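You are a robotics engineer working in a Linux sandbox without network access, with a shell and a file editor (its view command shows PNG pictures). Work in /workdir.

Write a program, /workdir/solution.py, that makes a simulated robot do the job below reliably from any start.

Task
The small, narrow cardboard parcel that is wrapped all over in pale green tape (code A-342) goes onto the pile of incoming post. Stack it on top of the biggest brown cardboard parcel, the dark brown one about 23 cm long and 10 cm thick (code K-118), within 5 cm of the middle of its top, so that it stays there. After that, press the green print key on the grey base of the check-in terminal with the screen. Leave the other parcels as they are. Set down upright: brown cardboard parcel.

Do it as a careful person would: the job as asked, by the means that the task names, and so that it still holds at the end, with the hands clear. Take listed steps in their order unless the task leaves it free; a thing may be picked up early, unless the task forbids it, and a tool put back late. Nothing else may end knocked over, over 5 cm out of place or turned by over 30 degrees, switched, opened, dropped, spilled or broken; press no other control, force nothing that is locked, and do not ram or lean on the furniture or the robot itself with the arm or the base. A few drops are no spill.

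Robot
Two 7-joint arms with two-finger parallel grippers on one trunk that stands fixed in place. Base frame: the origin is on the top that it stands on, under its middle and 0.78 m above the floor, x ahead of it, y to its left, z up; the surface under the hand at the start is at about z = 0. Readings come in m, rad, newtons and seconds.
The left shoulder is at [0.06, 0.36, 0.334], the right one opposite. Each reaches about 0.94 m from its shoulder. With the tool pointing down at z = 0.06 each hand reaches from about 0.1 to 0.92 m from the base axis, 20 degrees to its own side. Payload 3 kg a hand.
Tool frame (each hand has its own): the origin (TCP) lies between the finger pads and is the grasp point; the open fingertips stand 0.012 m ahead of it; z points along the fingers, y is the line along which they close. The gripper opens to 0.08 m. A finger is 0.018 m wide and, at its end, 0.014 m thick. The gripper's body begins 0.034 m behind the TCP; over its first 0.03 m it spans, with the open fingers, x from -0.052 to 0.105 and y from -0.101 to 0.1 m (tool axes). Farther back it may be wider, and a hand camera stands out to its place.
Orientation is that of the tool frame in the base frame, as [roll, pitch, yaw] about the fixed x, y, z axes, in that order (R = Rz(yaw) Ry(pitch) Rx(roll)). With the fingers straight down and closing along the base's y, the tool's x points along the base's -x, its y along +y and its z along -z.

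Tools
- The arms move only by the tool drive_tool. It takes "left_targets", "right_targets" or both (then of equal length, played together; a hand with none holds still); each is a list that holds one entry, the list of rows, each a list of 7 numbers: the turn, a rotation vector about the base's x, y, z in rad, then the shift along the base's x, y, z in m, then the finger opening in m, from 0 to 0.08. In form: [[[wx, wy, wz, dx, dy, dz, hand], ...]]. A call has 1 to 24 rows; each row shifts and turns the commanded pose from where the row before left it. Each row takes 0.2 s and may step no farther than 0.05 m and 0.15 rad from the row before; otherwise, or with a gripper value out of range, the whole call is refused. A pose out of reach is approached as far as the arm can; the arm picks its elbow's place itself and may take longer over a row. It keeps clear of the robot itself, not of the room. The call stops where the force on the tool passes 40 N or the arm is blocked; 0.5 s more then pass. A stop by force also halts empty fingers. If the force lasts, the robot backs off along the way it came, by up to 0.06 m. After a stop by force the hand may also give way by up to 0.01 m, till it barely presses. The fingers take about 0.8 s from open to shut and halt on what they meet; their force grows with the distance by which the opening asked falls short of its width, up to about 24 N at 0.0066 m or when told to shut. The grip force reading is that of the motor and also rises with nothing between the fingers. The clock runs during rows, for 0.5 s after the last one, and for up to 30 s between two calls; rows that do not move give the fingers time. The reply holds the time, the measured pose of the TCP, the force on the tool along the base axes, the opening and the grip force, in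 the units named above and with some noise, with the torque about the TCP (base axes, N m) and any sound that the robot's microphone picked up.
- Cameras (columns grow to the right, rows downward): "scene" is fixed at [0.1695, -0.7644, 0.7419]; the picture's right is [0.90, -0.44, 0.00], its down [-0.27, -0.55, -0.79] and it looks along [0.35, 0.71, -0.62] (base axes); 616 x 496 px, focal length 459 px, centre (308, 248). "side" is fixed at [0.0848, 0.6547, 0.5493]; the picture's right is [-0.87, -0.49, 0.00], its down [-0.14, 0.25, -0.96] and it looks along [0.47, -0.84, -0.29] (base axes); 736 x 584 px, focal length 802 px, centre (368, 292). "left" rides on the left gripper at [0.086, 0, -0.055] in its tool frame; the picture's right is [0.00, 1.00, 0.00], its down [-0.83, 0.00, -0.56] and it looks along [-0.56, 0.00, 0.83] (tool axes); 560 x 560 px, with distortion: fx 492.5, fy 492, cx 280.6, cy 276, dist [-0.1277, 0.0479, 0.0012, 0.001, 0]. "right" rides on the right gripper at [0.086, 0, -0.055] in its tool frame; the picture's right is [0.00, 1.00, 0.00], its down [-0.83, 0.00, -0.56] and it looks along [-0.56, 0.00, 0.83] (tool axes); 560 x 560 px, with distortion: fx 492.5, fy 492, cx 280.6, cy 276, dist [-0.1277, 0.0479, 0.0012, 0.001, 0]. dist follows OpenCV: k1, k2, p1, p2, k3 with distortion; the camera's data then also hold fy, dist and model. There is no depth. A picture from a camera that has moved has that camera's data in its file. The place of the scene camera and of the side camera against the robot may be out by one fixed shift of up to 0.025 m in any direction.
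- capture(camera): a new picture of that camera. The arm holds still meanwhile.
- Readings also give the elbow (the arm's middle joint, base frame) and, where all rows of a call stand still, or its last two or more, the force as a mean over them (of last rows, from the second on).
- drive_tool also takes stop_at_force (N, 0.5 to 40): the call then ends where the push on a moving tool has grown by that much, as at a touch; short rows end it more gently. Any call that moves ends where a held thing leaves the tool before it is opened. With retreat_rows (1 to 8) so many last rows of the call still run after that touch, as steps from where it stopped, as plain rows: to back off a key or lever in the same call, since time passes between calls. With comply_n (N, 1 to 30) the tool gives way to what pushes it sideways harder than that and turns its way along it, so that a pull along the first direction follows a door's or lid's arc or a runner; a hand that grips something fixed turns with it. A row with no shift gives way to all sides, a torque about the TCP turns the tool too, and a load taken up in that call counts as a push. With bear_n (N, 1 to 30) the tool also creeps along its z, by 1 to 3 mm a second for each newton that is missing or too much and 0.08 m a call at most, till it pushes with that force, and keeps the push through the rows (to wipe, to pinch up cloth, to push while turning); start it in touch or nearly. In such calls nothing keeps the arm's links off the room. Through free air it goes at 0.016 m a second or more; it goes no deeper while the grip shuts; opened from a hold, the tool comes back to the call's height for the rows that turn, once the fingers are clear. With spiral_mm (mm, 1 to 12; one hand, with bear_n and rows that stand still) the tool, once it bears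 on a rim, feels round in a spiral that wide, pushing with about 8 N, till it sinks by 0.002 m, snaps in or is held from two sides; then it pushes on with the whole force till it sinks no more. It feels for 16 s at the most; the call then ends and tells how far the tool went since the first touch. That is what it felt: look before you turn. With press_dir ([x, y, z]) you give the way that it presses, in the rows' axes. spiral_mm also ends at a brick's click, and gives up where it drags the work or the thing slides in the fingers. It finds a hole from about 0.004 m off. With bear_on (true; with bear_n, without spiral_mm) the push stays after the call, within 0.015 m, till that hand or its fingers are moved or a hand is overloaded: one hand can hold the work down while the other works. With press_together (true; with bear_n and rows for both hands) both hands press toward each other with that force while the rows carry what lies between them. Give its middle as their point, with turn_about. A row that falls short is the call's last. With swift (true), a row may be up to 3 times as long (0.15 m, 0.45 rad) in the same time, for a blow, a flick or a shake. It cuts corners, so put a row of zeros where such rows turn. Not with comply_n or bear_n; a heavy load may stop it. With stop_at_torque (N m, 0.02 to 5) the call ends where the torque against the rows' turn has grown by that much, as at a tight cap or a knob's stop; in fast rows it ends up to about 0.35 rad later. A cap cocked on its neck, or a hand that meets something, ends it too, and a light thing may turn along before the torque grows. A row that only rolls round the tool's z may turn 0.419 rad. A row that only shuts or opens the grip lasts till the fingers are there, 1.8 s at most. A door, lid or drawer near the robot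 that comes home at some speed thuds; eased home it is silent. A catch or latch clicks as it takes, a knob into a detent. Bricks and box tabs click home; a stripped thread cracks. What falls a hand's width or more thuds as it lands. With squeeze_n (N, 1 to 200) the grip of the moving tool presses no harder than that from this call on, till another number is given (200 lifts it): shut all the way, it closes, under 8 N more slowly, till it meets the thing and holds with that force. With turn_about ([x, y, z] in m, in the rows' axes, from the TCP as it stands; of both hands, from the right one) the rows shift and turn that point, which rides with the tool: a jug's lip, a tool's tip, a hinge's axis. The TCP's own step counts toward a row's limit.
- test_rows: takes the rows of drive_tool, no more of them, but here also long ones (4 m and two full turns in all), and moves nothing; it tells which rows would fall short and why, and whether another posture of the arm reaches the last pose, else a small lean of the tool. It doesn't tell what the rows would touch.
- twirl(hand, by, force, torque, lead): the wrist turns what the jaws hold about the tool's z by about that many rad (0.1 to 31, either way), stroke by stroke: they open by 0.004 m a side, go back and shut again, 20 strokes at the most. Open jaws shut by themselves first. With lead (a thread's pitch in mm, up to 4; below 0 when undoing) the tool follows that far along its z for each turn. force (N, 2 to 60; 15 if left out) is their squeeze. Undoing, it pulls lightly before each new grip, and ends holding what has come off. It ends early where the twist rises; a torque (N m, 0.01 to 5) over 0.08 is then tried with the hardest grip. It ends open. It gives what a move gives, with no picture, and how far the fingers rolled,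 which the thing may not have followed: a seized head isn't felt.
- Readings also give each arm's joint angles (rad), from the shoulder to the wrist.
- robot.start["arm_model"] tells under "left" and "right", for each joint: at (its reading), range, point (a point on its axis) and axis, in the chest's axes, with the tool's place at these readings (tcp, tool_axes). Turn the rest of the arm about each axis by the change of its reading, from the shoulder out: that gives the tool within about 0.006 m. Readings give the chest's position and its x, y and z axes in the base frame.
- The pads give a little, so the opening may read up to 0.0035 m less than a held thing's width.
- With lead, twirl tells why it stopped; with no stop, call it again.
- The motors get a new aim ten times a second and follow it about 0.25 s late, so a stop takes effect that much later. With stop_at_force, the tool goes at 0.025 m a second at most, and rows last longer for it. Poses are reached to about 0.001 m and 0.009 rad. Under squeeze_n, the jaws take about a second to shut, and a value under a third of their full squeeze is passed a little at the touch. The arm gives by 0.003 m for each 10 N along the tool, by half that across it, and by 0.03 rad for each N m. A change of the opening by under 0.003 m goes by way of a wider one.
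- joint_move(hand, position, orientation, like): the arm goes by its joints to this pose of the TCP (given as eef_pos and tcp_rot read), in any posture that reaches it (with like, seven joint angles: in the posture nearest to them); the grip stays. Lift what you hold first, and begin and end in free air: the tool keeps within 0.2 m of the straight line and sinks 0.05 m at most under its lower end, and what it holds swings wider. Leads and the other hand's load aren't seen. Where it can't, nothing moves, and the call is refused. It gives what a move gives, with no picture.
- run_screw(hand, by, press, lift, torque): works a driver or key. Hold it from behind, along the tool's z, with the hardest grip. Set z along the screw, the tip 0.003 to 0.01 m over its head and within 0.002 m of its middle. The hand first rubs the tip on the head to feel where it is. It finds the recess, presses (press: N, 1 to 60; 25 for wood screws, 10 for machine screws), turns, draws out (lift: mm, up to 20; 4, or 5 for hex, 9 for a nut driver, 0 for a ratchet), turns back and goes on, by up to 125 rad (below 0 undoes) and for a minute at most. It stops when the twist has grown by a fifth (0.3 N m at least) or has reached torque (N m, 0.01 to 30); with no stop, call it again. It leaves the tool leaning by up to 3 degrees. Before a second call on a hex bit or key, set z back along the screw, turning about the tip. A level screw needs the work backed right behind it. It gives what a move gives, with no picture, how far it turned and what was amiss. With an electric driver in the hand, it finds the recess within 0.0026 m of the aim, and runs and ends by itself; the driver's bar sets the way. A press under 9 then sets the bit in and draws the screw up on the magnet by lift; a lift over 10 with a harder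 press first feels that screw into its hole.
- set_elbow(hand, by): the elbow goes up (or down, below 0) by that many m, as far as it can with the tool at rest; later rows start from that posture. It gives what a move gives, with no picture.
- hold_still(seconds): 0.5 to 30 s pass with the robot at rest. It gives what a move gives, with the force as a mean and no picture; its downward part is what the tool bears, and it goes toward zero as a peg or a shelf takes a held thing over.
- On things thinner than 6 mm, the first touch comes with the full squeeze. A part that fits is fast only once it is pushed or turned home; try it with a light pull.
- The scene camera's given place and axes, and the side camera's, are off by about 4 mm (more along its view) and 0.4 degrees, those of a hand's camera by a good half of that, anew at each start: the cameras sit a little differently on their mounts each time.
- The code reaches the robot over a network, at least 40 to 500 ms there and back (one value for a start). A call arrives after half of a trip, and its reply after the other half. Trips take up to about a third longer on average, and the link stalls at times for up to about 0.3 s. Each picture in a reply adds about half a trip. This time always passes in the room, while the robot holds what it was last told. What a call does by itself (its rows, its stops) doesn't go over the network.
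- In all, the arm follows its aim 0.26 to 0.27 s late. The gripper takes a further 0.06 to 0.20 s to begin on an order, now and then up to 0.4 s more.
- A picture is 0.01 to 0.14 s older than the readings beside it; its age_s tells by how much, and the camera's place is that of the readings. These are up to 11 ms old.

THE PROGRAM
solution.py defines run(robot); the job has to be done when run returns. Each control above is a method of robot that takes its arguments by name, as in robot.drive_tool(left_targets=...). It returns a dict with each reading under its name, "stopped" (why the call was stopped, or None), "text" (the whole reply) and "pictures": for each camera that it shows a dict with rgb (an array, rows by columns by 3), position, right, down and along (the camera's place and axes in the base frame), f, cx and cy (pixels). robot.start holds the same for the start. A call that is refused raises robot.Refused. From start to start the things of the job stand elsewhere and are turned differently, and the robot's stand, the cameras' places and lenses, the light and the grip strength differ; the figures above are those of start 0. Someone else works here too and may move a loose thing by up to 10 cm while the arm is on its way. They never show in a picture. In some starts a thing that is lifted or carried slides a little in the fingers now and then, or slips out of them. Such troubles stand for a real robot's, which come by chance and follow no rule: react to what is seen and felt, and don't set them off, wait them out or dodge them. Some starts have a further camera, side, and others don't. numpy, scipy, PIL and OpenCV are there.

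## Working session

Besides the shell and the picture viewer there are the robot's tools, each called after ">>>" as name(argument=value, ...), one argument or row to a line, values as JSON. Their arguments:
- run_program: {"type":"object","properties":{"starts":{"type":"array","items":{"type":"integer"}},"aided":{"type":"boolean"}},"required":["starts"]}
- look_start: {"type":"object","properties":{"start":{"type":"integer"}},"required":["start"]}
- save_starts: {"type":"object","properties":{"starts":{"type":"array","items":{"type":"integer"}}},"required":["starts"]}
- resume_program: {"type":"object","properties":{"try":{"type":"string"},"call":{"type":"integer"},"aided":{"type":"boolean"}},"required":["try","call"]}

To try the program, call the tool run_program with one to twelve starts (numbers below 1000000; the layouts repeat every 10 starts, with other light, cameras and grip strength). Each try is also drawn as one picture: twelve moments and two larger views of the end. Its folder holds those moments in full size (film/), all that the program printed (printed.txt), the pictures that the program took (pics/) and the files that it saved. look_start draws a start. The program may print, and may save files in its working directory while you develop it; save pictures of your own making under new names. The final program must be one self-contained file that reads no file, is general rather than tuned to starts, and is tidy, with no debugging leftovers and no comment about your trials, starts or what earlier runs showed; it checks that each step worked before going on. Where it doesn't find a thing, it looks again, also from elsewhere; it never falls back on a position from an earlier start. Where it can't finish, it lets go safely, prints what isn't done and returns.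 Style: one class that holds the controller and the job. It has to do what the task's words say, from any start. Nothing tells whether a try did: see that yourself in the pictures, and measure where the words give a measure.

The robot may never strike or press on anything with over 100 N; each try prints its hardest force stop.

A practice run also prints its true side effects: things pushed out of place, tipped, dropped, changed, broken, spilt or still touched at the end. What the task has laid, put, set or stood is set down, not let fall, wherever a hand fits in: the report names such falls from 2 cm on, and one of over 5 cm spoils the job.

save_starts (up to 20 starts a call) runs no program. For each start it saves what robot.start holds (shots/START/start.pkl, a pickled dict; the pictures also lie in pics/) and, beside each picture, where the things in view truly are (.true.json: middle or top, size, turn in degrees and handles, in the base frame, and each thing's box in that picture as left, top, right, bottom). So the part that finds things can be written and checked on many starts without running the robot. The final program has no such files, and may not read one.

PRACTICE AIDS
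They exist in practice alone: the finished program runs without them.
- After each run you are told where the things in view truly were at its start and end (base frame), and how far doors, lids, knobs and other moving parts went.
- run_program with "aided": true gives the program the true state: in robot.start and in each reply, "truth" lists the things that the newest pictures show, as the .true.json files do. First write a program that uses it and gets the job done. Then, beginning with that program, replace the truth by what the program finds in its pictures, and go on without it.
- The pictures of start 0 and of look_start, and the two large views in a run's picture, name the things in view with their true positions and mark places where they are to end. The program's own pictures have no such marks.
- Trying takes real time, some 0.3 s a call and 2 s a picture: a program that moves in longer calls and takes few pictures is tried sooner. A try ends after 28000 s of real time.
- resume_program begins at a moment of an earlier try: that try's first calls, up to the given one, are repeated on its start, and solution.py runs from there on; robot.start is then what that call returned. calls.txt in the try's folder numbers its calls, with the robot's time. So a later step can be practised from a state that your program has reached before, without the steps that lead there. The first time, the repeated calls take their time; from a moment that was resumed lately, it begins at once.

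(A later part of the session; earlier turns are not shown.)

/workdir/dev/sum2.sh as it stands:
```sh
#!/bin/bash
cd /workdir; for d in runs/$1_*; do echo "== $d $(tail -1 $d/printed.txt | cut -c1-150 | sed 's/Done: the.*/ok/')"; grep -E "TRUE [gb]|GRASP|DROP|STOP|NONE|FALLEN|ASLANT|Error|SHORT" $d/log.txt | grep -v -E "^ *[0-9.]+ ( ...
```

>>> run_program(
  starts=[70,71,78,80,81,88,73,76,79,90,91,98],
  aided=true,
)

```text
start 70: the program ran to its end; ended at 127 s after 104 calls; force stops 0; side effects: none; picture: runs/019_start70/film.png
truly, at the start (base frame, m): cardboard parcel middle [0.32, -0.404, 0.036], turned -75.0 degrees; cardboard parcel middle [0.607, 0.177, 0.196], turned -105.0 degrees; print key middle [0.532, -0.195, 0.049], slid to -0.0 (shut 0.0, open 0.003); large padded mailer middle [0.584, 0.204, 0.122], turned -95.0 degrees; padded mailer middle [0.609, 0.172, 0.118], turned -95.0 degrees; dark mailing bag middle [0.52, 0.256, 0.087], turned -74.0 degrees; terminal power switch middle [0.536, -0.13, 0.048], turned to 12.0 degrees (shut -12.0, open 12.0); scanner plug middle [0.635, -0.135, 0.069], turned -90.0 degrees; cardboard parcel middle [0.702, 0.065, 0.056], turned -86.0 degrees; mode dial middle [0.548, -0.312, 0.054], turned to -40.0 degrees (shut -40.0, open 40.0); feed key middle [0.555, -0.55, 0.08], slid to -0.0 (shut 0.0, open 0.003); padded mailer middle [0.446, 0.16, 0.007], turned -118.0 degrees; scanner cord middle [0.33, -0.025, 0.01]; parcel terminal plug middle [0.77, -0.43, 0.16], turned -90.0 degrees
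truly, at the end (base frame, m): cardboard parcel middle [0.606, 0.176, 0.274], turned -105.0 degrees; cardboard parcel middle [0.607, 0.177, 0.196], turned -105.0 degrees; print key middle [0.532, -0.195, 0.049], slid to -0.0 (shut 0.0, open 0.003); large padded mailer middle [0.584, 0.204, 0.122], turned -95.0 degrees; padded mailer middle [0.609, 0.172, 0.118], turned -95.0 degrees; dark mailing bag middle [0.52, 0.256, 0.087], turned -74.0 degrees
truly, parts that move: print key slides from 0 (shut) to 3 (open) mm: -0 at the start, -0 to 3 on the way, -0 at the end; terminal power switch turns from -12 (shut) to 12 (open) degrees: 12 at the start, 12 to 12 on the way, 12 at the end; mode dial turns from -40 (shut) to 40 (open) degrees: -40 at the start, -40 to -40 on the way, -40 at the end; feed key slides from 0 (shut) to 3 (open) mm: -0 at the start, -0 to -0 on the way, -0 at the end; undo key slides from 0 (shut) to 3 (open) mm: -0 at the start, -0 to -0 on the way, -0 at the end; printer lid turns from 0 (shut) to 105 (open) degrees: -0 at the start, -0 to -0 on the way, -0 at the end
Done: the green parcel stands on the brown one and the print key was pressed.

start 71: the program ran to its end; ended at 129 s after 125 calls; force stops 0; side effects: none; picture: runs/019_start71/film.png
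truly, at the start (base frame, m): cardboard parcel middle [0.234, -0.271, 0.036], turned -159.0 degrees; cardboard parcel middle [0.607, 0.227, 0.196], turned -105.0 degrees; print key middle [0.532, -0.145, 0.049], slid to -0.0 (shut 0.0, open 0.003); large padded mailer middle [0.584, 0.254, 0.122], turned -95.0 degrees; padded mailer middle [0.609, 0.222, 0.118], turned -95.0 degrees; dark mailing bag middle [0.52, 0.306, 0.087], turned -74.0 degrees; cardboard parcel middle [0.702, 0.115, 0.056], turned -86.0 degrees; scanner plug middle [0.635, -0.085, 0.069], turned -90.0 degrees; terminal power switch middle [0.536, -0.08, 0.048], turned to 12.0 degrees (shut -12.0, open 12.0); padded mailer middle [0.446, 0.21, 0.007], turned -118.0 degrees; cardboard parcel middle [0.589, 0.306, 0.035], turned -76.0 degrees; cardboard parcel middle [0.442, 0.318, 0.04], turned -65.0 degrees
truly, at the end (base frame, m): cardboard parcel middle [0.606, 0.224, 0.273], turned -105.0 degrees; cardboard parcel middle [0.607, 0.227, 0.196], turned -105.0 degrees; print key middle [0.532, -0.145, 0.049], slid to -0.0 (shut 0.0, open 0.003); large padded mailer middle [0.584, 0.254, 0.122], turned -95.0 degrees; padded mailer middle [0.609, 0.222, 0.118], turned -95.0 degrees; dark mailing bag middle [0.52, 0.306, 0.087], turned -74.0 degrees; rubber stamp middle [0.31, -0.91, 0.129], turned -80.0 degrees
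truly, parts that move: print key slides from 0 (shut) to 3 (open) mm: -0 at the start, -0 to 3 on the way, -0 at the end; terminal power switch turns from -12 (shut) to 12 (open) degrees: 12 at the start, 12 to 12 on the way, 12 at the end; mode dial turns from -40 (shut) to 40 (open) degrees: -40 at the start, -40 to -40 on the way, -40 at the end; undo key slides from 0 (shut) to 3 (open) mm: -0 at the start, -0 to -0 on the way, -0 at the end; feed key slides from 0 (shut) to 3 (open) mm: -0 at the start, -0 to -0 on the way, -0 at the end; printer lid turns from 0 (shut) to 105 (open) degrees: -0 at the start, -0 to -0 on the way, -0 at the end
Done: the green parcel stands on the brown one and the print key was pressed.

start 78: the program ran to its end; ended at 83 s after 56 calls; force stops 0; side effects: none; picture: runs/019_start78/film.png
truly, at the start (base frame, m): cardboard parcel middle [0.216, -0.212, 0.036], turned -166.0 degrees; cardboard parcel middle [0.607, 0.277, 0.196], turned -105.0 degrees; print key middle [0.532, -0.095, 0.049], slid to -0.0 (shut 0.0, open 0.003); parcel terminal plug middle [0.77, -0.33, 0.16], turned -90.0 degrees; large padded mailer middle [0.584, 0.304, 0.122], turned -95.0 degrees; padded mailer middle [0.609, 0.272, 0.118], turned -95.0 degrees; mode dial middle [0.548, -0.212, 0.054], turned to -40.0 degrees (shut -40.0, open 40.0); printer lid middle [0.639, -0.42, 0.085], turned to -0.0 degrees (shut 0.0, open 105.0); feed key middle [0.555, -0.45, 0.08], slid to -0.0 (shut 0.0, open 0.003); dark mailing bag middle [0.52, 0.356, 0.087], turned -74.0 degrees; undo key middle [0.532, -0.142, 0.049], slid to -0.0 (shut 0.0, open 0.003); label printer middle [0.61, -0.42, 0.039], turned -90.0 degrees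; scanner plug middle [0.635, -0.035, 0.069], turned -90.0 degrees; parcel terminal cord middle [0.733, -0.316, 0.04]; cardboard parcel middle [0.442, 0.368, 0.04], turned -65.0 degrees
truly, at the end (base frame, m): cardboard parcel middle [0.604, 0.274, 0.273], turned -105.0 degrees; cardboard parcel middle [0.607, 0.277, 0.196], turned -105.0 degrees; print key middle [0.532, -0.095, 0.049], slid to -0.0 (shut 0.0, open 0.003); large padded mailer middle [0.584, 0.304, 0.122], turned -95.0 degrees; padded mailer middle [0.609, 0.272, 0.118], turned -95.0 degrees; rubber stamp middle [0.31, -0.86, 0.129], turned -80.0 degrees; dark mailing bag middle [0.52, 0.356, 0.087], turned -74.0 degrees
truly, parts that move: print key slides from 0 (shut) to 3 (open) mm: -0 at the start, -0 to 3 on the way, -0 at the end; mode dial turns from -40 (shut) to 40 (open) degrees: -40 at the start, -40 to -40 on the way, -40 at the end; printer lid turns from 0 (shut) to 105 (open) degrees: -0 at the start, -0 to -0 on the way, -0 at the end; feed key slides from 0 (shut) to 3 (open) mm: -0 at the start, -0 to -0 on the way, -0 at the end; undo key slides from 0 (shut) to 3 (open) mm: -0 at the start, -0 to -0 on the way, -0 at the end; terminal power switch turns from -12 (shut) to 12 (open) degrees: 12 at the start, 12 to 12 on the way, 12 at the end
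Done: the green parcel stands on the brown one and the print key was pressed.

start 80: the program ran to its end; ended at 107 s after 85 calls; force stops 0; side effects: none; picture: runs/019_start80/film.png
truly, at the start (base frame, m): cardboard parcel middle [0.32, -0.404, 0.036], turned -75.0 degrees; cardboard parcel middle [0.607, 0.177, 0.196], turned -105.0 degrees; print key middle [0.532, -0.195, 0.049], slid to -0.0 (shut 0.0, open 0.003); feed key middle [0.555, -0.55, 0.08], slid to -0.0 (shut 0.0, open 0.003); parcel terminal plug middle [0.77, -0.43, 0.16], turned -90.0 degrees; printer lid middle [0.639, -0.52, 0.085], turned to -0.0 degrees (shut 0.0, open 105.0); large padded mailer middle [0.584, 0.204, 0.122], turned -95.0 degrees; padded mailer middle [0.609, 0.172, 0.118], turned -95.0 degrees; mode dial middle [0.548, -0.312, 0.054], turned to -40.0 degrees (shut -40.0, open 40.0); label printer middle [0.61, -0.52, 0.039], turned -90.0 degrees; label roll middle [0.64, -0.52, 0.038], turned 0.0 degrees; undo key middle [0.532, -0.242, 0.049], slid to -0.0 (shut 0.0, open 0.003); label printer plug middle [0.77, -0.67, 0.16], turned -90.0 degrees; dark mailing bag middle [0.52, 0.256, 0.087], turned -74.0 degrees; parcel scale middle [0.345, -0.69, 0.19], turned -90.0 degrees; terminal power switch middle [0.536, -0.13, 0.048], turned to 12.0 degrees (shut -12.0, open 12.0)
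truly, at the end (base frame, m): cardboard parcel middle [0.604, 0.174, 0.273], turned -105.0 degrees; cardboard parcel middle [0.607, 0.177, 0.196], turned -105.0 degrees; print key middle [0.532, -0.195, 0.049], slid to -0.0 (shut 0.0, open 0.003); large padded mailer middle [0.584, 0.204, 0.122], turned -95.0 degrees; padded mailer middle [0.609, 0.172, 0.118], turned -95.0 degrees; dark mailing bag middle [0.52, 0.256, 0.087], turned -74.0 degrees
truly, parts that move: print key slides from 0 (shut) to 3 (open) mm: -0 at the start, -0 to 3 on the way, -0 at the end; feed key slides from 0 (shut) to 3 (open) mm: -0 at the start, -0 to -0 on the way, -0 at the end; printer lid turns from 0 (shut) to 105 (open) degrees: -0 at the start, -0 to -0 on the way, -0 at the end; mode dial turns from -40 (shut) to 40 (open) degrees: -40 at the start, -40 to -40 on the way, -40 at the end; undo key slides from 0 (shut) to 3 (open) mm: -0 at the start, -0 to -0 on the way, -0 at the end; terminal power switch turns from -12 (shut) to 12 (open) degrees: 12 at the start, 12 to 12 on the way, 12 at the end
Done: the green parcel stands on the brown one and the print key was pressed.

start 81: the program ran to its end; ended at 576 s after 1299 calls; force stops 0; side effects: none; picture: runs/019_start81/film.png
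truly, at the start (base frame, m): cardboard parcel middle [0.234, -0.271, 0.036], turned -159.0 degrees; cardboard parcel middle [0.607, 0.227, 0.196], turned -105.0 degrees; print key middle [0.532, -0.145, 0.049], slid to -0.0 (shut 0.0, open 0.003); large padded mailer middle [0.584, 0.254, 0.122], turned -95.0 degrees; padded mailer middle [0.609, 0.222, 0.118], turned -95.0 degrees; dark mailing bag middle [0.52, 0.306, 0.087], turned -74.0 degrees; mode dial middle [0.548, -0.262, 0.054], turned to -40.0 degrees (shut -40.0, open 40.0); undo key middle [0.532, -0.192, 0.049], slid to -0.0 (shut 0.0, open 0.003); parcel terminal plug middle [0.77, -0.38, 0.16], turned -90.0 degrees; feed key middle [0.555, -0.5, 0.08], slid to -0.0 (shut 0.0, open 0.003); printer lid middle [0.639, -0.47, 0.085], turned to -0.0 degrees (shut 0.0, open 105.0)
truly, at the end (base frame, m): cardboard parcel middle [0.605, 0.221, 0.273], turned -105.0 degrees; cardboard parcel middle [0.607, 0.227, 0.196], turned -105.0 degrees; print key middle [0.532, -0.145, 0.049], slid to -0.0 (shut 0.0, open 0.003); large padded mailer middle [0.584, 0.254, 0.122], turned -95.0 degrees; padded mailer middle [0.609, 0.222, 0.118], turned -95.0 degrees; dark mailing bag middle [0.52, 0.306, 0.087], turned -74.0 degrees; rubber stamp middle [0.31, -0.91, 0.129], turned -80.0 degrees
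truly, parts that move: print key slides from 0 (shut) to 3 (open) mm: -0 at the start, -0 to 3 on the way, -0 at the end; mode dial turns from -40 (shut) to 40 (open) degrees: -40 at the start, -40 to -40 on the way, -40 at the end; undo key slides from 0 (shut) to 3 (open) mm: -0 at the start, -0 to -0 on the way, -0 at the end; feed key slides from 0 (shut) to 3 (open) mm: -0 at the start, -0 to -0 on the way, -0 at the end; printer lid turns from 0 (shut) to 105 (open) degrees: -0 at the start, -0 to -0 on the way, -0 at the end; terminal power switch turns from -12 (shut) to 12 (open) degrees: 12 at the start, 12 to 12 on the way, 12 at the end; parcel scale tare button slides from 0 (shut) to 2 (open) mm: -0 at the start, -0 to -0 on the way, -0 at the end
Done: the green parcel stands on the brown one and the print key was pressed.

start 88: the program ran to its end; ended at 92 s after 56 calls; force stops 0; side effects: none; picture: runs/019_start88/film.png
truly, at the start (base frame, m): cardboard parcel middle [0.216, -0.212, 0.036], turned -166.0 degrees; cardboard parcel middle [0.607, 0.277, 0.196], turned -105.0 degrees; print key middle [0.532, -0.095, 0.049], slid to -0.0 (shut 0.0, open 0.003); large padded mailer middle [0.584, 0.304, 0.122], turned -95.0 degrees; padded mailer middle [0.609, 0.272, 0.118], turned -95.0 degrees; dark mailing bag middle [0.52, 0.356, 0.087], turned -74.0 degrees; parcel terminal plug middle [0.77, -0.33, 0.16], turned -90.0 degrees; cardboard parcel middle [0.702, 0.165, 0.056], turned -86.0 degrees; mode dial middle [0.548, -0.212, 0.054], turned to -40.0 degrees (shut -40.0, open 40.0)
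truly, at the end (base frame, m): cardboard parcel middle [0.602, 0.272, 0.273], turned -105.0 degrees; cardboard parcel middle [0.607, 0.277, 0.196], turned -105.0 degrees; print key middle [0.532, -0.095, 0.049], slid to -0.0 (shut 0.0, open 0.003); large padded mailer middle [0.584, 0.304, 0.122], turned -95.0 degrees; padded mailer middle [0.609, 0.272, 0.118], turned -95.0 degrees; dark mailing bag middle [0.52, 0.356, 0.087], turned -74.0 degrees; rubber stamp middle [0.31, -0.86, 0.129], turned -80.0 degrees
truly, parts that move: print key slides from 0 (shut) to 3 (open) mm: -0 at the start, -0 to 3 on the way, -0 at the end; mode dial turns from -40 (shut) to 40 (open) degrees: -40 at the start, -40 to -40 on the way, -40 at the end; feed key slides from 0 (shut) to 3 (open) mm: -0 at the start, -0 to -0 on the way, -0 at the end; terminal power switch turns from -12 (shut) to 12 (open) degrees: 12 at the start, 12 to 12 on the way, 12 at the end; undo key slides from 0 (shut) to 3 (open) mm: -0 at the start, -0 to -0 on the way, -0 at the end; printer lid turns from 0 (shut) to 105 (open) degrees: -0 at the start, -0 to -0 on the way, -0 at the end
Done: the green parcel stands on the brown one and the print key was pressed.

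start 73: the program ran to its end; ended at 90 s after 55 calls; force stops 0; side effects: none; picture: runs/019_start73/film.png
truly, at the start (base frame, m): cardboard parcel middle [0.327, -0.303, 0.036], turned -102.0 degrees; cardboard parcel middle [0.607, 0.227, 0.196], turned -105.0 degrees; print key middle [0.532, -0.145, 0.049], slid to -0.0 (shut 0.0, open 0.003); large padded mailer middle [0.584, 0.254, 0.122], turned -95.0 degrees; padded mailer middle [0.609, 0.222, 0.118], turned -95.0 degrees; mode dial middle [0.548, -0.262, 0.054], turned to -40.0 degrees (shut -40.0, open 40.0); undo key middle [0.532, -0.192, 0.049], slid to -0.0 (shut 0.0, open 0.003)
truly, at the end (base frame, m): cardboard parcel middle [0.603, 0.226, 0.274], turned -105.0 degrees; cardboard parcel middle [0.607, 0.227, 0.196], turned -106.0 degrees; print key middle [0.532, -0.145, 0.049], slid to -0.0 (shut 0.0, open 0.003); large padded mailer middle [0.584, 0.254, 0.122], turned -95.0 degrees; padded mailer middle [0.609, 0.222, 0.118], turned -95.0 degrees; dark mailing bag middle [0.52, 0.306, 0.087], turned -74.0 degrees
truly, parts that move: print key slides from 0 (shut) to 3 (open) mm: -0 at the start, -0 to 3 on the way, -0 at the end; mode dial turns from -40 (shut) to 40 (open) degrees: -40 at the start, -40 to -40 on the way, -40 at the end; undo key slides from 0 (shut) to 3 (open) mm: -0 at the start, -0 to -0 on the way, -0 at the end; terminal power switch turns from -12 (shut) to 12 (open) degrees: 12 at the start, 12 to 12 on the way, 12 at the end; feed key slides from 0 (shut) to 3 (open) mm: -0 at the start, -0 to -0 on the way, -0 at the end; printer lid turns from 0 (shut) to 105 (open) degrees: -0 at the start, -0 to -0 on the way, -0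 at the end
Done: the green parcel stands on the brown one and the print key was pressed.

start 76: the program ran to its end; ended at 108 s after 69 calls; force stops 0; side effects: none; picture: runs/019_start76/film.png
truly, at the start (base frame, m): cardboard parcel middle [0.324, -0.219, 0.036], turned 9.0 degrees; cardboard parcel middle [0.607, 0.227, 0.196], turned -105.0 degrees; print key middle [0.532, -0.145, 0.049], slid to -0.0 (shut 0.0, open 0.003); large padded mailer middle [0.584, 0.254, 0.122], turned -95.0 degrees; padded mailer middle [0.609, 0.222, 0.118], turned -95.0 degrees; dark mailing bag middle [0.52, 0.306, 0.087], turned -74.0 degrees; cardboard parcel middle [0.702, 0.115, 0.056], turned -86.0 degrees; parcel terminal plug middle [0.77, -0.38, 0.16], turned -90.0 degrees; mode dial middle [0.548, -0.262, 0.054], turned to -40.0 degrees (shut -40.0, open 40.0); undo key middle [0.532, -0.192, 0.049], slid to -0.0 (shut 0.0, open 0.003)
truly, at the end (base frame, m): cardboard parcel middle [0.609, 0.222, 0.273], turned 75.0 degrees; cardboard parcel middle [0.607, 0.227, 0.196], turned -105.0 degrees; print key middle [0.532, -0.145, 0.049], slid to -0.0 (shut 0.0, open 0.003); large padded mailer middle [0.584, 0.254, 0.122], turned -95.0 degrees; padded mailer middle [0.609, 0.222, 0.118], turned -95.0 degrees; dark mailing bag middle [0.52, 0.306, 0.087], turned -74.0 degrees
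truly, parts that move: print key slides from 0 (shut) to 3 (open) mm: -0 at the start, -0 to 3 on the way, -0 at the end; mode dial turns from -40 (shut) to 40 (open) degrees: -40 at the start, -40 to -40 on the way, -40 at the end; undo key slides from 0 (shut) to 3 (open) mm: -0 at the start, -0 to -0 on the way, -0 at the end; terminal power switch turns from -12 (shut) to 12 (open) degrees: 12 at the start, 12 to 12 on the way, 12 at the end; feed key slides from 0 (shut) to 3 (open) mm: -0 at the start, -0 to -0 on the way, -0 at the end; printer lid turns from 0 (shut) to 105 (open) degrees: -0 at the start, -0 to -0 on the way, -0 at the end
Done: the green parcel stands on the brown one and the print key was pressed.

start 79: the program ran to its end; ended at 101 s after 55 calls; force stops 0; side effects: none; picture: runs/019_start79/film.png
truly, at the start (base frame, m): cardboard parcel middle [0.296, -0.291, 0.036], turned -124.0 degrees; cardboard parcel middle [0.607, 0.227, 0.196], turned -105.0 degrees; print key middle [0.532, -0.145, 0.049], slid to -0.0 (shut 0.0, open 0.003); parcel terminal plug middle [0.77, -0.38, 0.16], turned -90.0 degrees; large padded mailer middle [0.584, 0.254, 0.122], turned -95.0 degrees; padded mailer middle [0.609, 0.222, 0.118], turned -95.0 degrees; mode dial middle [0.548, -0.262, 0.054], turned to -40.0 degrees (shut -40.0, open 40.0); printer lid middle [0.639, -0.47, 0.085], turned to -0.0 degrees (shut 0.0, open 105.0); feed key middle [0.555, -0.5, 0.08], slid to -0.0 (shut 0.0, open 0.003); undo key middle [0.532, -0.192, 0.049], slid to -0.0 (shut 0.0, open 0.003)
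truly, at the end (base frame, m): cardboard parcel middle [0.604, 0.223, 0.273], turned -105.0 degrees; cardboard parcel middle [0.607, 0.227, 0.196], turned -105.0 degrees; print key middle [0.532, -0.145, 0.049], slid to -0.0 (shut 0.0, open 0.003); large padded mailer middle [0.584, 0.254, 0.122], turned -95.0 degrees; padded mailer middle [0.609, 0.222, 0.118], turned -95.0 degrees; dark mailing bag middle [0.52, 0.306, 0.087], turned -74.0 degrees; rubber stamp middle [0.31, -0.91, 0.129], turned -80.0 degrees
truly, parts that move: print key slides from 0 (shut) to 3 (open) mm: -0 at the start, -0 to 3 on the way, -0 at the end; mode dial turns from -40 (shut) to 40 (open) degrees: -40 at the start, -40 to -40 on the way, -40 at the end; printer lid turns from 0 (shut) to 105 (open) degrees: -0 at the start, -0 to -0 on the way, -0 at the end; feed key slides from 0 (shut) to 3 (open) mm: -0 at the start, -0 to -0 on the way, -0 at the end; undo key slides from 0 (shut) to 3 (open) mm: -0 at the start, -0 to -0 on the way, -0 at the end; terminal power switch turns from -12 (shut) to 12 (open) degrees: 12 at the start, 12 to 12 on the way, 12 at the end
Done: the green parcel stands on the brown one and the print key was pressed.

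start 90: the program ran to its end; ended at 125 s after 104 calls; force stops 0; side effects: none; picture: runs/019_start90/film.png
truly, at the start (base frame, m): cardboard parcel middle [0.32, -0.404, 0.036], turned -75.0 degrees; cardboard parcel middle [0.607, 0.177, 0.196], turned -105.0 degrees; print key middle [0.532, -0.195, 0.049], slid to -0.0 (shut 0.0, open 0.003); parcel terminal plug middle [0.77, -0.43, 0.16], turned -90.0 degrees; printer lid middle [0.639, -0.52, 0.085], turned to -0.0 degrees (shut 0.0, open 105.0); feed key middle [0.555, -0.55, 0.08], slid to -0.0 (shut 0.0, open 0.003); mode dial middle [0.548, -0.312, 0.054], turned to -40.0 degrees (shut -40.0, open 40.0)
truly, at the end (base frame, m): cardboard parcel middle [0.605, 0.174, 0.273], turned -105.0 degrees; cardboard parcel middle [0.607, 0.177, 0.196], turned -106.0 degrees; print key middle [0.532, -0.195, 0.049], slid to -0.0 (shut 0.0, open 0.003); large padded mailer middle [0.584, 0.204, 0.122], turned -95.0 degrees; padded mailer middle [0.609, 0.172, 0.118], turned -95.0 degrees; dark mailing bag middle [0.52, 0.256, 0.087], turned -74.0 degrees
truly, parts that move: print key slides from 0 (shut) to 3 (open) mm: -0 at the start, -0 to 3 on the way, -0 at the end; printer lid turns from 0 (shut) to 105 (open) degrees: -0 at the start, -0 to -0 on the way, -0 at the end; feed key slides from 0 (shut) to 3 (open) mm: -0 at the start, -0 to -0 on the way, -0 at the end; mode dial turns from -40 (shut) to 40 (open) degrees: -40 at the start, -40 to -40 on the way, -40 at the end; undo key slides from 0 (shut) to 3 (open) mm: -0 at the start, -0 to -0 on the way, -0 at the end; terminal power switch turns from -12 (shut) to 12 (open) degrees: 12 at the start, 12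 to 12 on the way, 12 at the end; parcel scale tare button slides from 0 (shut) to 2 (open) mm: -0 at the start, -0 to -0 on the way, -0 at the end
Done: the green parcel stands on the brown one and the print key was pressed.

start 91: the program ran to its end; ended at 114 s after 126 calls; force stops 0; side effects: none; picture: runs/019_start91/film.png
truly, at the start (base frame, m): cardboard parcel middle [0.234, -0.271, 0.036], turned -159.0 degrees; cardboard parcel middle [0.607, 0.227, 0.196], turned -105.0 degrees; print key middle [0.532, -0.145, 0.049], slid to -0.0 (shut 0.0, open 0.003); parcel terminal plug middle [0.77, -0.38, 0.16], turned -90.0 degrees; large padded mailer middle [0.584, 0.254, 0.122], turned -95.0 degrees; padded mailer middle [0.609, 0.222, 0.118], turned -95.0 degrees; printer lid middle [0.639, -0.47, 0.085], turned to -0.0 degrees (shut 0.0, open 105.0); mode dial middle [0.548, -0.262, 0.054], turned to -40.0 degrees (shut -40.0, open 40.0); feed key middle [0.555, -0.5, 0.08], slid to -0.0 (shut 0.0, open 0.003); undo key middle [0.532, -0.192, 0.049], slid to -0.0 (shut 0.0, open 0.003); parcel terminal cord middle [0.733, -0.366, 0.04]; dark mailing bag middle [0.52, 0.306, 0.087], turned -74.0 degrees; scanner plug middle [0.635, -0.085, 0.069], turned -90.0 degrees
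truly, at the end (base frame, m): cardboard parcel middle [0.605, 0.223, 0.273], turned -105.0 degrees; cardboard parcel middle [0.607, 0.227, 0.196], turned -105.0 degrees; print key middle [0.532, -0.145, 0.049], slid to -0.0 (shut 0.0, open 0.003); large padded mailer middle [0.584, 0.254, 0.122], turned -95.0 degrees; padded mailer middle [0.609, 0.222, 0.118], turned -95.0 degrees; dark mailing bag middle [0.52, 0.306, 0.087], turned -74.0 degrees
truly, parts that move: print key slides from 0 (shut) to 3 (open) mm: -0 at the start, -0 to 3 on the way, -0 at the end; printer lid turns from 0 (shut) to 105 (open) degrees: -0 at the start, -0 to -0 on the way, -0 at the end; mode dial turns from -40 (shut) to 40 (open) degrees: -40 at the start, -40 to -40 on the way, -40 at the end; feed key slides from 0 (shut) to 3 (open) mm: -0 at the start, -0 to -0 on the way, -0 at the end; undo key slides from 0 (shut) to 3 (open) mm: -0 at the start, -0 to -0 on the way, -0 at the end; terminal power switch turns from -12 (shut) to 12 (open) degrees: 12 at the start, 12 to 12 on the way, 12 at the end
Done: the green parcel stands on the brown one and the print key was pressed.

start 98: the program ran to its end; ended at 1238 s after 3443 calls; force stops 5, the hardest at 40 N; side effects: none; picture: runs/019_start98/film.png
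truly, at the start (base frame, m): cardboard parcel middle [0.216, -0.212, 0.036], turned -166.0 degrees; cardboard parcel middle [0.607, 0.277, 0.196], turned -105.0 degrees; print key middle [0.532, -0.095, 0.049], slid to -0.0 (shut 0.0, open 0.003); large padded mailer middle [0.584, 0.304, 0.122], turned -95.0 degrees; padded mailer middle [0.609, 0.272, 0.118], turned -95.0 degrees; dark mailing bag middle [0.52, 0.356, 0.087], turned -74.0 degrees; parcel terminal plug middle [0.77, -0.33, 0.16], turned -90.0 degrees; cardboard parcel middle [0.442, 0.368, 0.04], turned -65.0 degrees; padded mailer middle [0.446, 0.26, 0.007], turned -118.0 degrees; cardboard parcel middle [0.589, 0.356, 0.035], turned -76.0 degrees; mode dial middle [0.548, -0.212, 0.054], turned to -40.0 degrees (shut -40.0, open 40.0); cardboard parcel middle [0.702, 0.165, 0.056], turned -86.0 degrees
truly, at the end (base frame, m): cardboard parcel middle [0.239, -0.309, 0.036], turned -166.0 degrees; cardboard parcel middle [0.607, 0.277, 0.196], turned -105.0 degrees; print key middle [0.532, -0.095, 0.049], slid to -0.0 (shut 0.0, open 0.003); large padded mailer middle [0.584, 0.304, 0.122], turned -95.0 degrees; padded mailer middle [0.609, 0.272, 0.118], turned -95.0 degrees; dark mailing bag middle [0.52, 0.356, 0.087], turned -74.0 degrees; rubber stamp middle [0.31, -0.86, 0.129], turned -80.0 degrees
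truly, parts that move: print key slides from 0 (shut) to 3 (open) mm: -0 at the start, -0 to -0 on the way, -0 at the end; mode dial turns from -40 (shut) to 40 (open) degrees: -40 at the start, -40 to -40 on the way, -40 at the end; feed key slides from 0 (shut) to 3 (open) mm: -0 at the start, -0 to -0 on the way, -0 at the end; terminal power switch turns from -12 (shut) to 12 (open) degrees: 12 at the start, 12 to 12 on the way, 12 at the end; undo key slides from 0 (shut) to 3 (open) mm: -0 at the start, -0 to -0 on the way, -0 at the end; printer lid turns from 0 (shut) to 105 (open) degrees: -0 at the start, -0 to -0 on the way, -0 at the end
Not done: stacking the green parcel and pressing the print key (too many tries).
```

```bash
cd /workdir; for s in 98 81; do echo "== $s"; grep -E "TRUE [gb]|GRASP|STOP|NONE|SHORT" runs/019_start$s/log.txt | sed -E "s/'(hand|heading|lean|offset|direct|cost)': //g; s/ T \([^)]*\)//; s/stopped in row//; s/the force on the tool changed by as much as was asked/force/; s/; the commanded.*//" | cut -c1-210 | head -42; done
```

```text
== 98
  TRUE g [0.216, -0.212, 0.036] -166.0 0
  TRUE b [0.607, 0.277, 0.196] -105.0 3
  GRASP {'left', -1.32, 0.0, 0.0, 1.0, 0.64} tests 1
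  TRUE g [0.23, -0.271, 0.036] -166.0 0
  TRUE g [0.239, -0.309, 0.036] -166.0 0
  GRASP None tests 100
 50.9 push_clear l 12 (0.265 -0.401 0.071) w 0.0002 F (1.4 0.8 1.1) q (1.0 1.2 0.6 0.9 -0.6 1.1 -1.4) STOP  10 (left hand): force
  SHORT of (0.264 -0.400 0.047 -2.874 0.000 0.000) at (0.265 -0.401 0.071 -2.875 -0.000 0.009) 
  GRASP None tests 100
 94.6 push_clear l 12 (0.263 -0.406 0.071) w 0.0000 F (0.6 0.1 1.4) q (1.0 1.3 0.8 0.8 -0.8 1.2 -1.3) STOP  10 (left hand): force
  SHORT of (0.263 -0.406 0.047 -2.887 0.000 0.000) at (0.263 -0.406 0.071 -2.889 0.002 -0.004) 
  GRASP None tests 100
136.4 push_clear l 12 (0.261 -0.406 0.070) w 0.0001 F (0.5 0.1 0.6) q (1.0 1.3 0.8 0.8 -0.8 1.2 -1.3) STOP  10 (left hand): force
  SHORT of (0.262 -0.406 0.047 -2.886 0.000 0.000) at (0.261 -0.406 0.070 -2.889 0.002 0.002) 
  GRASP None tests 100
177.8 push_clear l 13 (0.261 -0.404 0.072) w 0.0000 F (-0.1 0.5 -0.5) q (1.0 1.3 0.8 0.8 -0.8 1.2 -1.3) STOP  10 (left hand): force
  SHORT of (0.262 -0.406 0.047 -2.886 0.000 0.000) at (0.261 -0.404 0.072 -2.891 -0.004 -0.011) 
  SHORT of (0.330 -0.780 0.550 1.300 0.000 0.000) at (0.325 -0.776 0.557 1.311 -0.012 -0.004) []
  GRASP None tests 100
219.8 push_clear l 12 (0.262 -0.406 0.070) w 0.0002 F (0.3 -2.2 1.7) q (0.9 1.4 0.9 0.8 -0.9 1.2 -1.3) STOP  9 (left hand): force
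  SHORT of (0.262 -0.406 0.047 -2.888 0.000 0.000) at (0.262 -0.406 0.070 -2.887 -0.000 0.006) 
  GRASP None tests 100
261.2 push_clear l 12 (0.262 -0.403 0.071) w 0.0001 F (0.7 -0.7 0.2) q (0.9 1.4 0.9 0.8 -1.0 1.3 -1.3) STOP  9 (left hand): the force on the tool passed its limit at 40 N (the readings are from after the 
  SHORT of (0.262 -0.406 0.047 -2.888 0.000 0.000) at (0.262 -0.403 0.071 -2.890 0.002 0.004) 
  GRASP None tests 100
303.1 push_clear l 13 (0.263 -0.407 0.072) w 0.0001 F (-0.4 0.9 0.4) q (1.0 1.4 0.9 0.8 -0.9 1.3 -1.3) STOP  10 (left hand): force
  SHORT of (0.262 -0.406 0.047 -2.889 0.000 0.000) at (0.263 -0.407 0.072 -2.891 -0.002 -0.007) 
  GRASP None tests 100
344.8 push_clear l 12 (0.262 -0.405 0.070) w 0.0000 F (0.3 0.8 -0.1) q (0.9 1.4 1.0 0.8 -1.0 1.3 -1.3) STOP  9 (left hand): the force on the tool passed its limit at 40 N (the readings are from after the 
  SHORT of (0.262 -0.406 0.047 -2.888 0.000 0.000) at (0.262 -0.405 0.070 -2.889 -0.000 0.007) 
  SHORT of (0.420 -0.300 0.470 0.000 -0.550 0.000) at (0.416 -0.307 0.465 -0.007 -0.557 -0.004) []
  GRASP None tests 100
386.4 push_clear l 12 (0.262 -0.407 0.071) w 0.0000 F (0.1 -0.4 2.1) q (0.9 1.4 1.0 0.8 -1.0 1.3 -1.3) STOP  10 (left hand): force
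  SHORT of (0.262 -0.406 0.047 -2.888 0.000 0.000) at (0.262 -0.407 0.071 -2.886 -0.000 0.004) 
  GRASP None tests 100
427.7 push_clear l 12 (0.261 -0.404 0.072) w 0.0000 F (0.7 -0.2 0.7) q (0.9 1.4 0.9 0.8 -0.9 1.3 -1.3) STOP  9 (left hand): force
  SHORT of (0.262 -0.406 0.047 -2.889 0.000 0.000) at (0.261 -0.404 0.072 -2.892 0.002 -0.002) 
  GRASP None tests 100
469.2 push_clear l 12 (0.260 -0.404 0.072) w 0.0000 F (0.4 -0.4 0.4) q (1.0 1.3 0.8 0.8 -0.9 1.2 -1.3) STOP  9 (left hand): force
  SHORT of (0.262 -0.406 0.047 -2.886 0.000 0.000) at (0.260 -0.404 0.072 -2.889 -0.005 -0.007) 
  SHORT of (0.420 -0.300 0.470 0.000 -0.550 0.000) at (0.414 -0.294 0.464 -0.009 -0.566 -0.007) []
  GRASP None tests 100
== 81
  TRUE g [0.234, -0.271, 0.036] -159.0 0
  TRUE b [0.607, 0.227, 0.196] -105.0 3
  GRASP {'left', -1.2, 0.3, -0.05, 0.0, 7.52} tests 53
  TRUE g [0.211, -0.336, 0.036] -152.0 0
  GRASP None tests 100
  TRUE g [0.176, -0.276, 0.036] -149.0 0
  GRASP None tests 100
111.5 push_clear l 15 (0.155 -0.252 0.056) w 0.0001 F (-1.5 0.7 0.2) q (0.9 0.7 0.4 2.0 0.0 0.4 -1.4) STOP  15 (left hand): force
  SHORT of (0.159 -0.256 0.056 -2.592 0.300 0.000) at (0.155 -0.252 0.056 -2.592 0.302 -0.002) 
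  TRUE g [0.202, -0.328, 0.036] -152.0 0
  GRASP None tests 100
  TRUE g [0.163, -0.267, 0.036] -148.0 0
  GRASP None tests 100
206.4 push_clear l 16 (0.115 -0.197 0.062) w 0.0000 F (0.8 -0.1 0.0) q (0.9 0.6 0.5 2.2 0.7 0.3 -1.9) STOP  6 (left hand): force
  SHORT of (0.146 -0.247 0.062 -2.582 0.500 0.000) at (0.115 -0.197 0.062 -2.579 0.499 -0.001) 
  TRUE g [0.166, -0.273, 0.036] -148.0 0
  GRASP None tests 100
254.0 push_clear l 16 (0.127 -0.217 0.063) w 0.0000 F (0.3 -0.3 0.2) q (0.9 0.6 0.5 2.2 0.6 0.3 -1.8) STOP  9 (left hand): force
  SHORT of (0.149 -0.253 0.062 -2.586 0.500 0.000) at (0.127 -0.217 0.063 -2.592 0.502 0.004) 
  TRUE g [0.177, -0.294, 0.036] -150.0 0
  GRASP None tests 100
  TRUE g [0.205, -0.347, 0.036] -152.0 0
  GRASP None tests 100
  TRUE g [0.171, -0.284, 0.036] -152.0 0
  GRASP None tests 100
395.3 push_clear l 15 (0.140 -0.236 0.061) w 0.0000 F (-0.5 -0.4 0.4) q (1.0 0.6 0.4 2.1 0.6 0.4 -1.9) STOP  11 (left hand): force
  SHORT of (0.155 -0.263 0.062 -2.648 0.500 0.000) at (0.140 -0.236 0.061 -2.645 0.499 0.002) 
  TRUE g [0.189, -0.316, 0.036] -153.0 0
  GRASP None tests 100
  TRUE g [0.155, -0.256, 0.036] -151.0 0
  GRASP {'left', -4.2, -0.5, 0.05, 0.0, 10.51} tests 91
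500.6 set_down l 20 (0.296 -0.197 0.058) w 0.0671 F (-0.5 0.1 -2.0) q (0.7 0.7 0.3 2.0 -1.8 0.1 -1.5) STOP  10 (left hand): force
  SHORT of (0.295 -0.196 0.023 -4.197 -0.500 0.000) at (0.296 -0.197 0.058 -4.196 -0.503 -0.006) 
  TRUE g [0.32, -0.241, 0.036] -152.0 0
  GRASP {'left', -1.07, 0.0, 0.0, 1.0, 0.03} tests 1
  TRUE g [0.606, 0.222, 0.31] -105.0 0
535.6 set_down l 20 (0.606 0.222 0.286) w 0.0667 F (-0.1 -0.7 -0.8) q (0.0 0.1 0.2 2.1 -0.0 1.0 -0.0) STOP  15 (left hand): force
  SHORT of (0.606 0.222 0.250 -0.268 0.000 0.000) at (0.606 0.222 0.286 -0.269 -0.003 0.001) 
  TRUE g [0.605, 0.221, 0.273] -105.0 3
```

View /workdir/runs/019_start98/film.png

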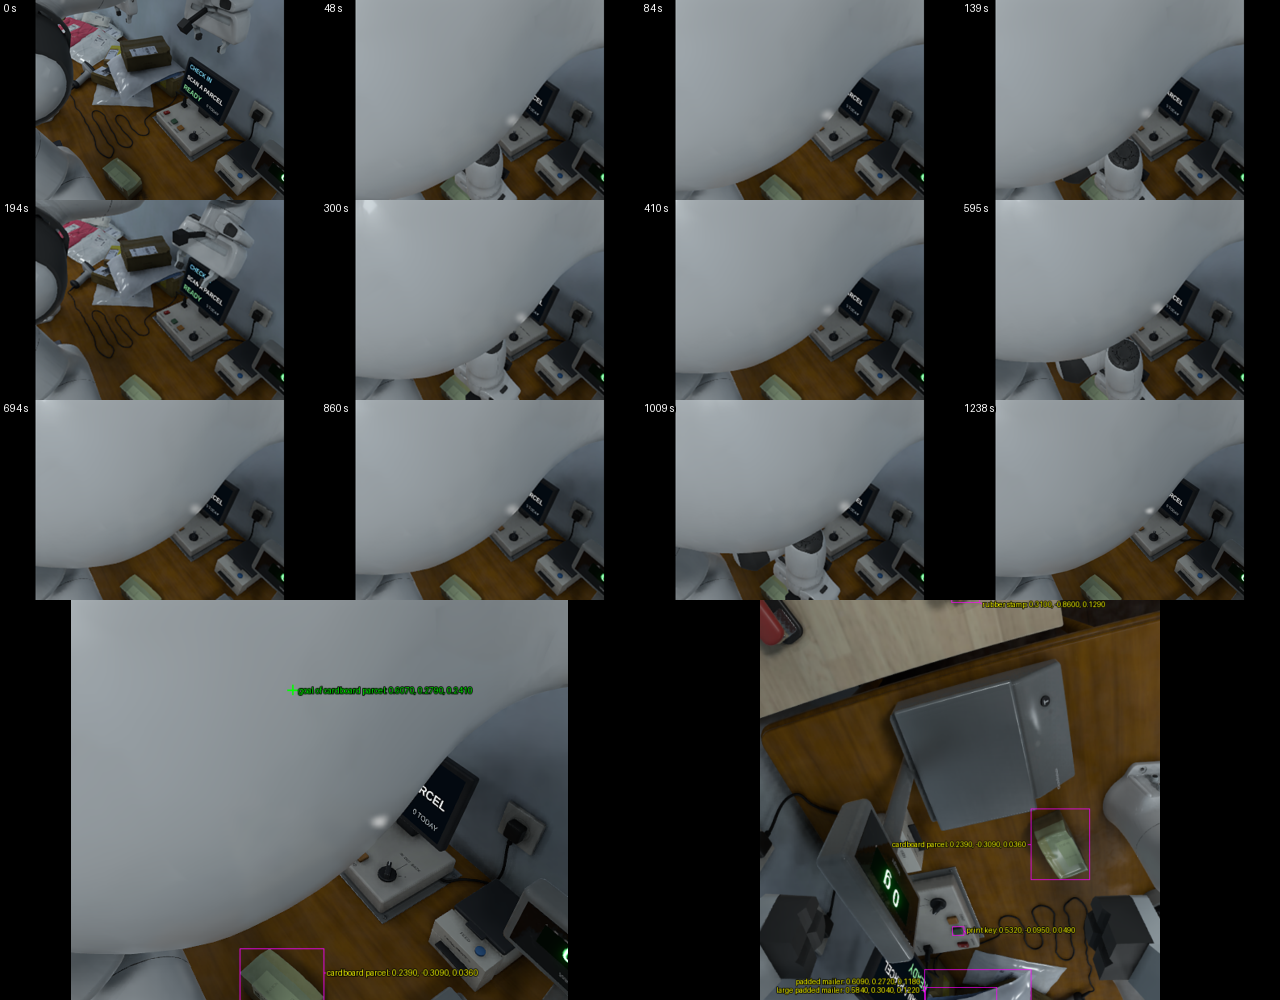

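```bash
cd /workdir; head -30 runs/019_start98/calls.txt | cut -c1-150; echo; sed -n 1,40p runs/019_start81/calls.txt | cut -c1-100 | awk 'NR<8'; grep -n -v test_rows runs/019_start81/calls.txt | head -32 | cut -c1-80
```

```text
1 3.6 s drive_tool
2 4.7 s drive_tool
3 4.7 s capture
4 6.5 s drive_tool
5 6.6 s capture
6 7.9 s drive_tool
7 8.0 s capture
8 9.1 s drive_tool
9 12.4 s drive_tool
10 12.5 s capture
11 15.9 s drive_tool
12 16.0 s test_rows
13 18.4 s drive_tool
14 20.6 s drive_tool
15 20.7 s capture
16 22.1 s drive_tool
17 22.2 s capture
18 23.8 s drive_tool
19 23.9 s capture
20 24.3 s test_rows
21 24.4 s test_rows
22 24.5 s test_rows
23 24.6 s test_rows
24 24.7 s test_rows
25 26.9 s drive_tool
26 29.1 s drive_tool
27 29.2 s test_rows
28 29.3 s test_rows
29 29.4 s test_rows
30 29.5 s test_rows

1 3.2 s drive_tool
2 4.5 s drive_tool
3 4.6 s capture
4 6.1 s drive_tool
5 6.2 s capture
6 7.5 s drive_tool
7 7.6 s capture
1:1 3.2 s drive_tool
2:2 4.5 s drive_tool
3:3 4.6 s capture
4:4 6.1 s drive_tool
5:5 6.2 s capture
6:6 7.5 s drive_tool
7:7 7.6 s capture
8:8 9.3 s drive_tool
9:9 12.7 s drive_tool
10:10 12.8 s capture
11:11 16.4 s drive_tool
65:65 25.1 s drive_tool
66:66 28.1 s drive_tool
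67:67 28.3 s capture
68:68 29.8 s drive_tool
69:69 29.9 s capture
70:70 31.7 s drive_tool
71:71 31.8 s capture
78:78 35.1 s drive_tool
79:79 37.3 s drive_tool
179:179 51.3 s drive_tool
180:180 54.9 s drive_tool
181:181 56.5 s drive_tool
182:182 57.7 s drive_tool
183:183 60.7 s drive_tool
184:184 64.6 s drive_tool
185:185 65.4 s drive_tool
186:186 66.6 s drive_tool
187:187 68.3 s drive_tool
188:188 69.9 s drive_tool
189:189 71.0 s drive_tool
190:190 74.2 s drive_tool
```

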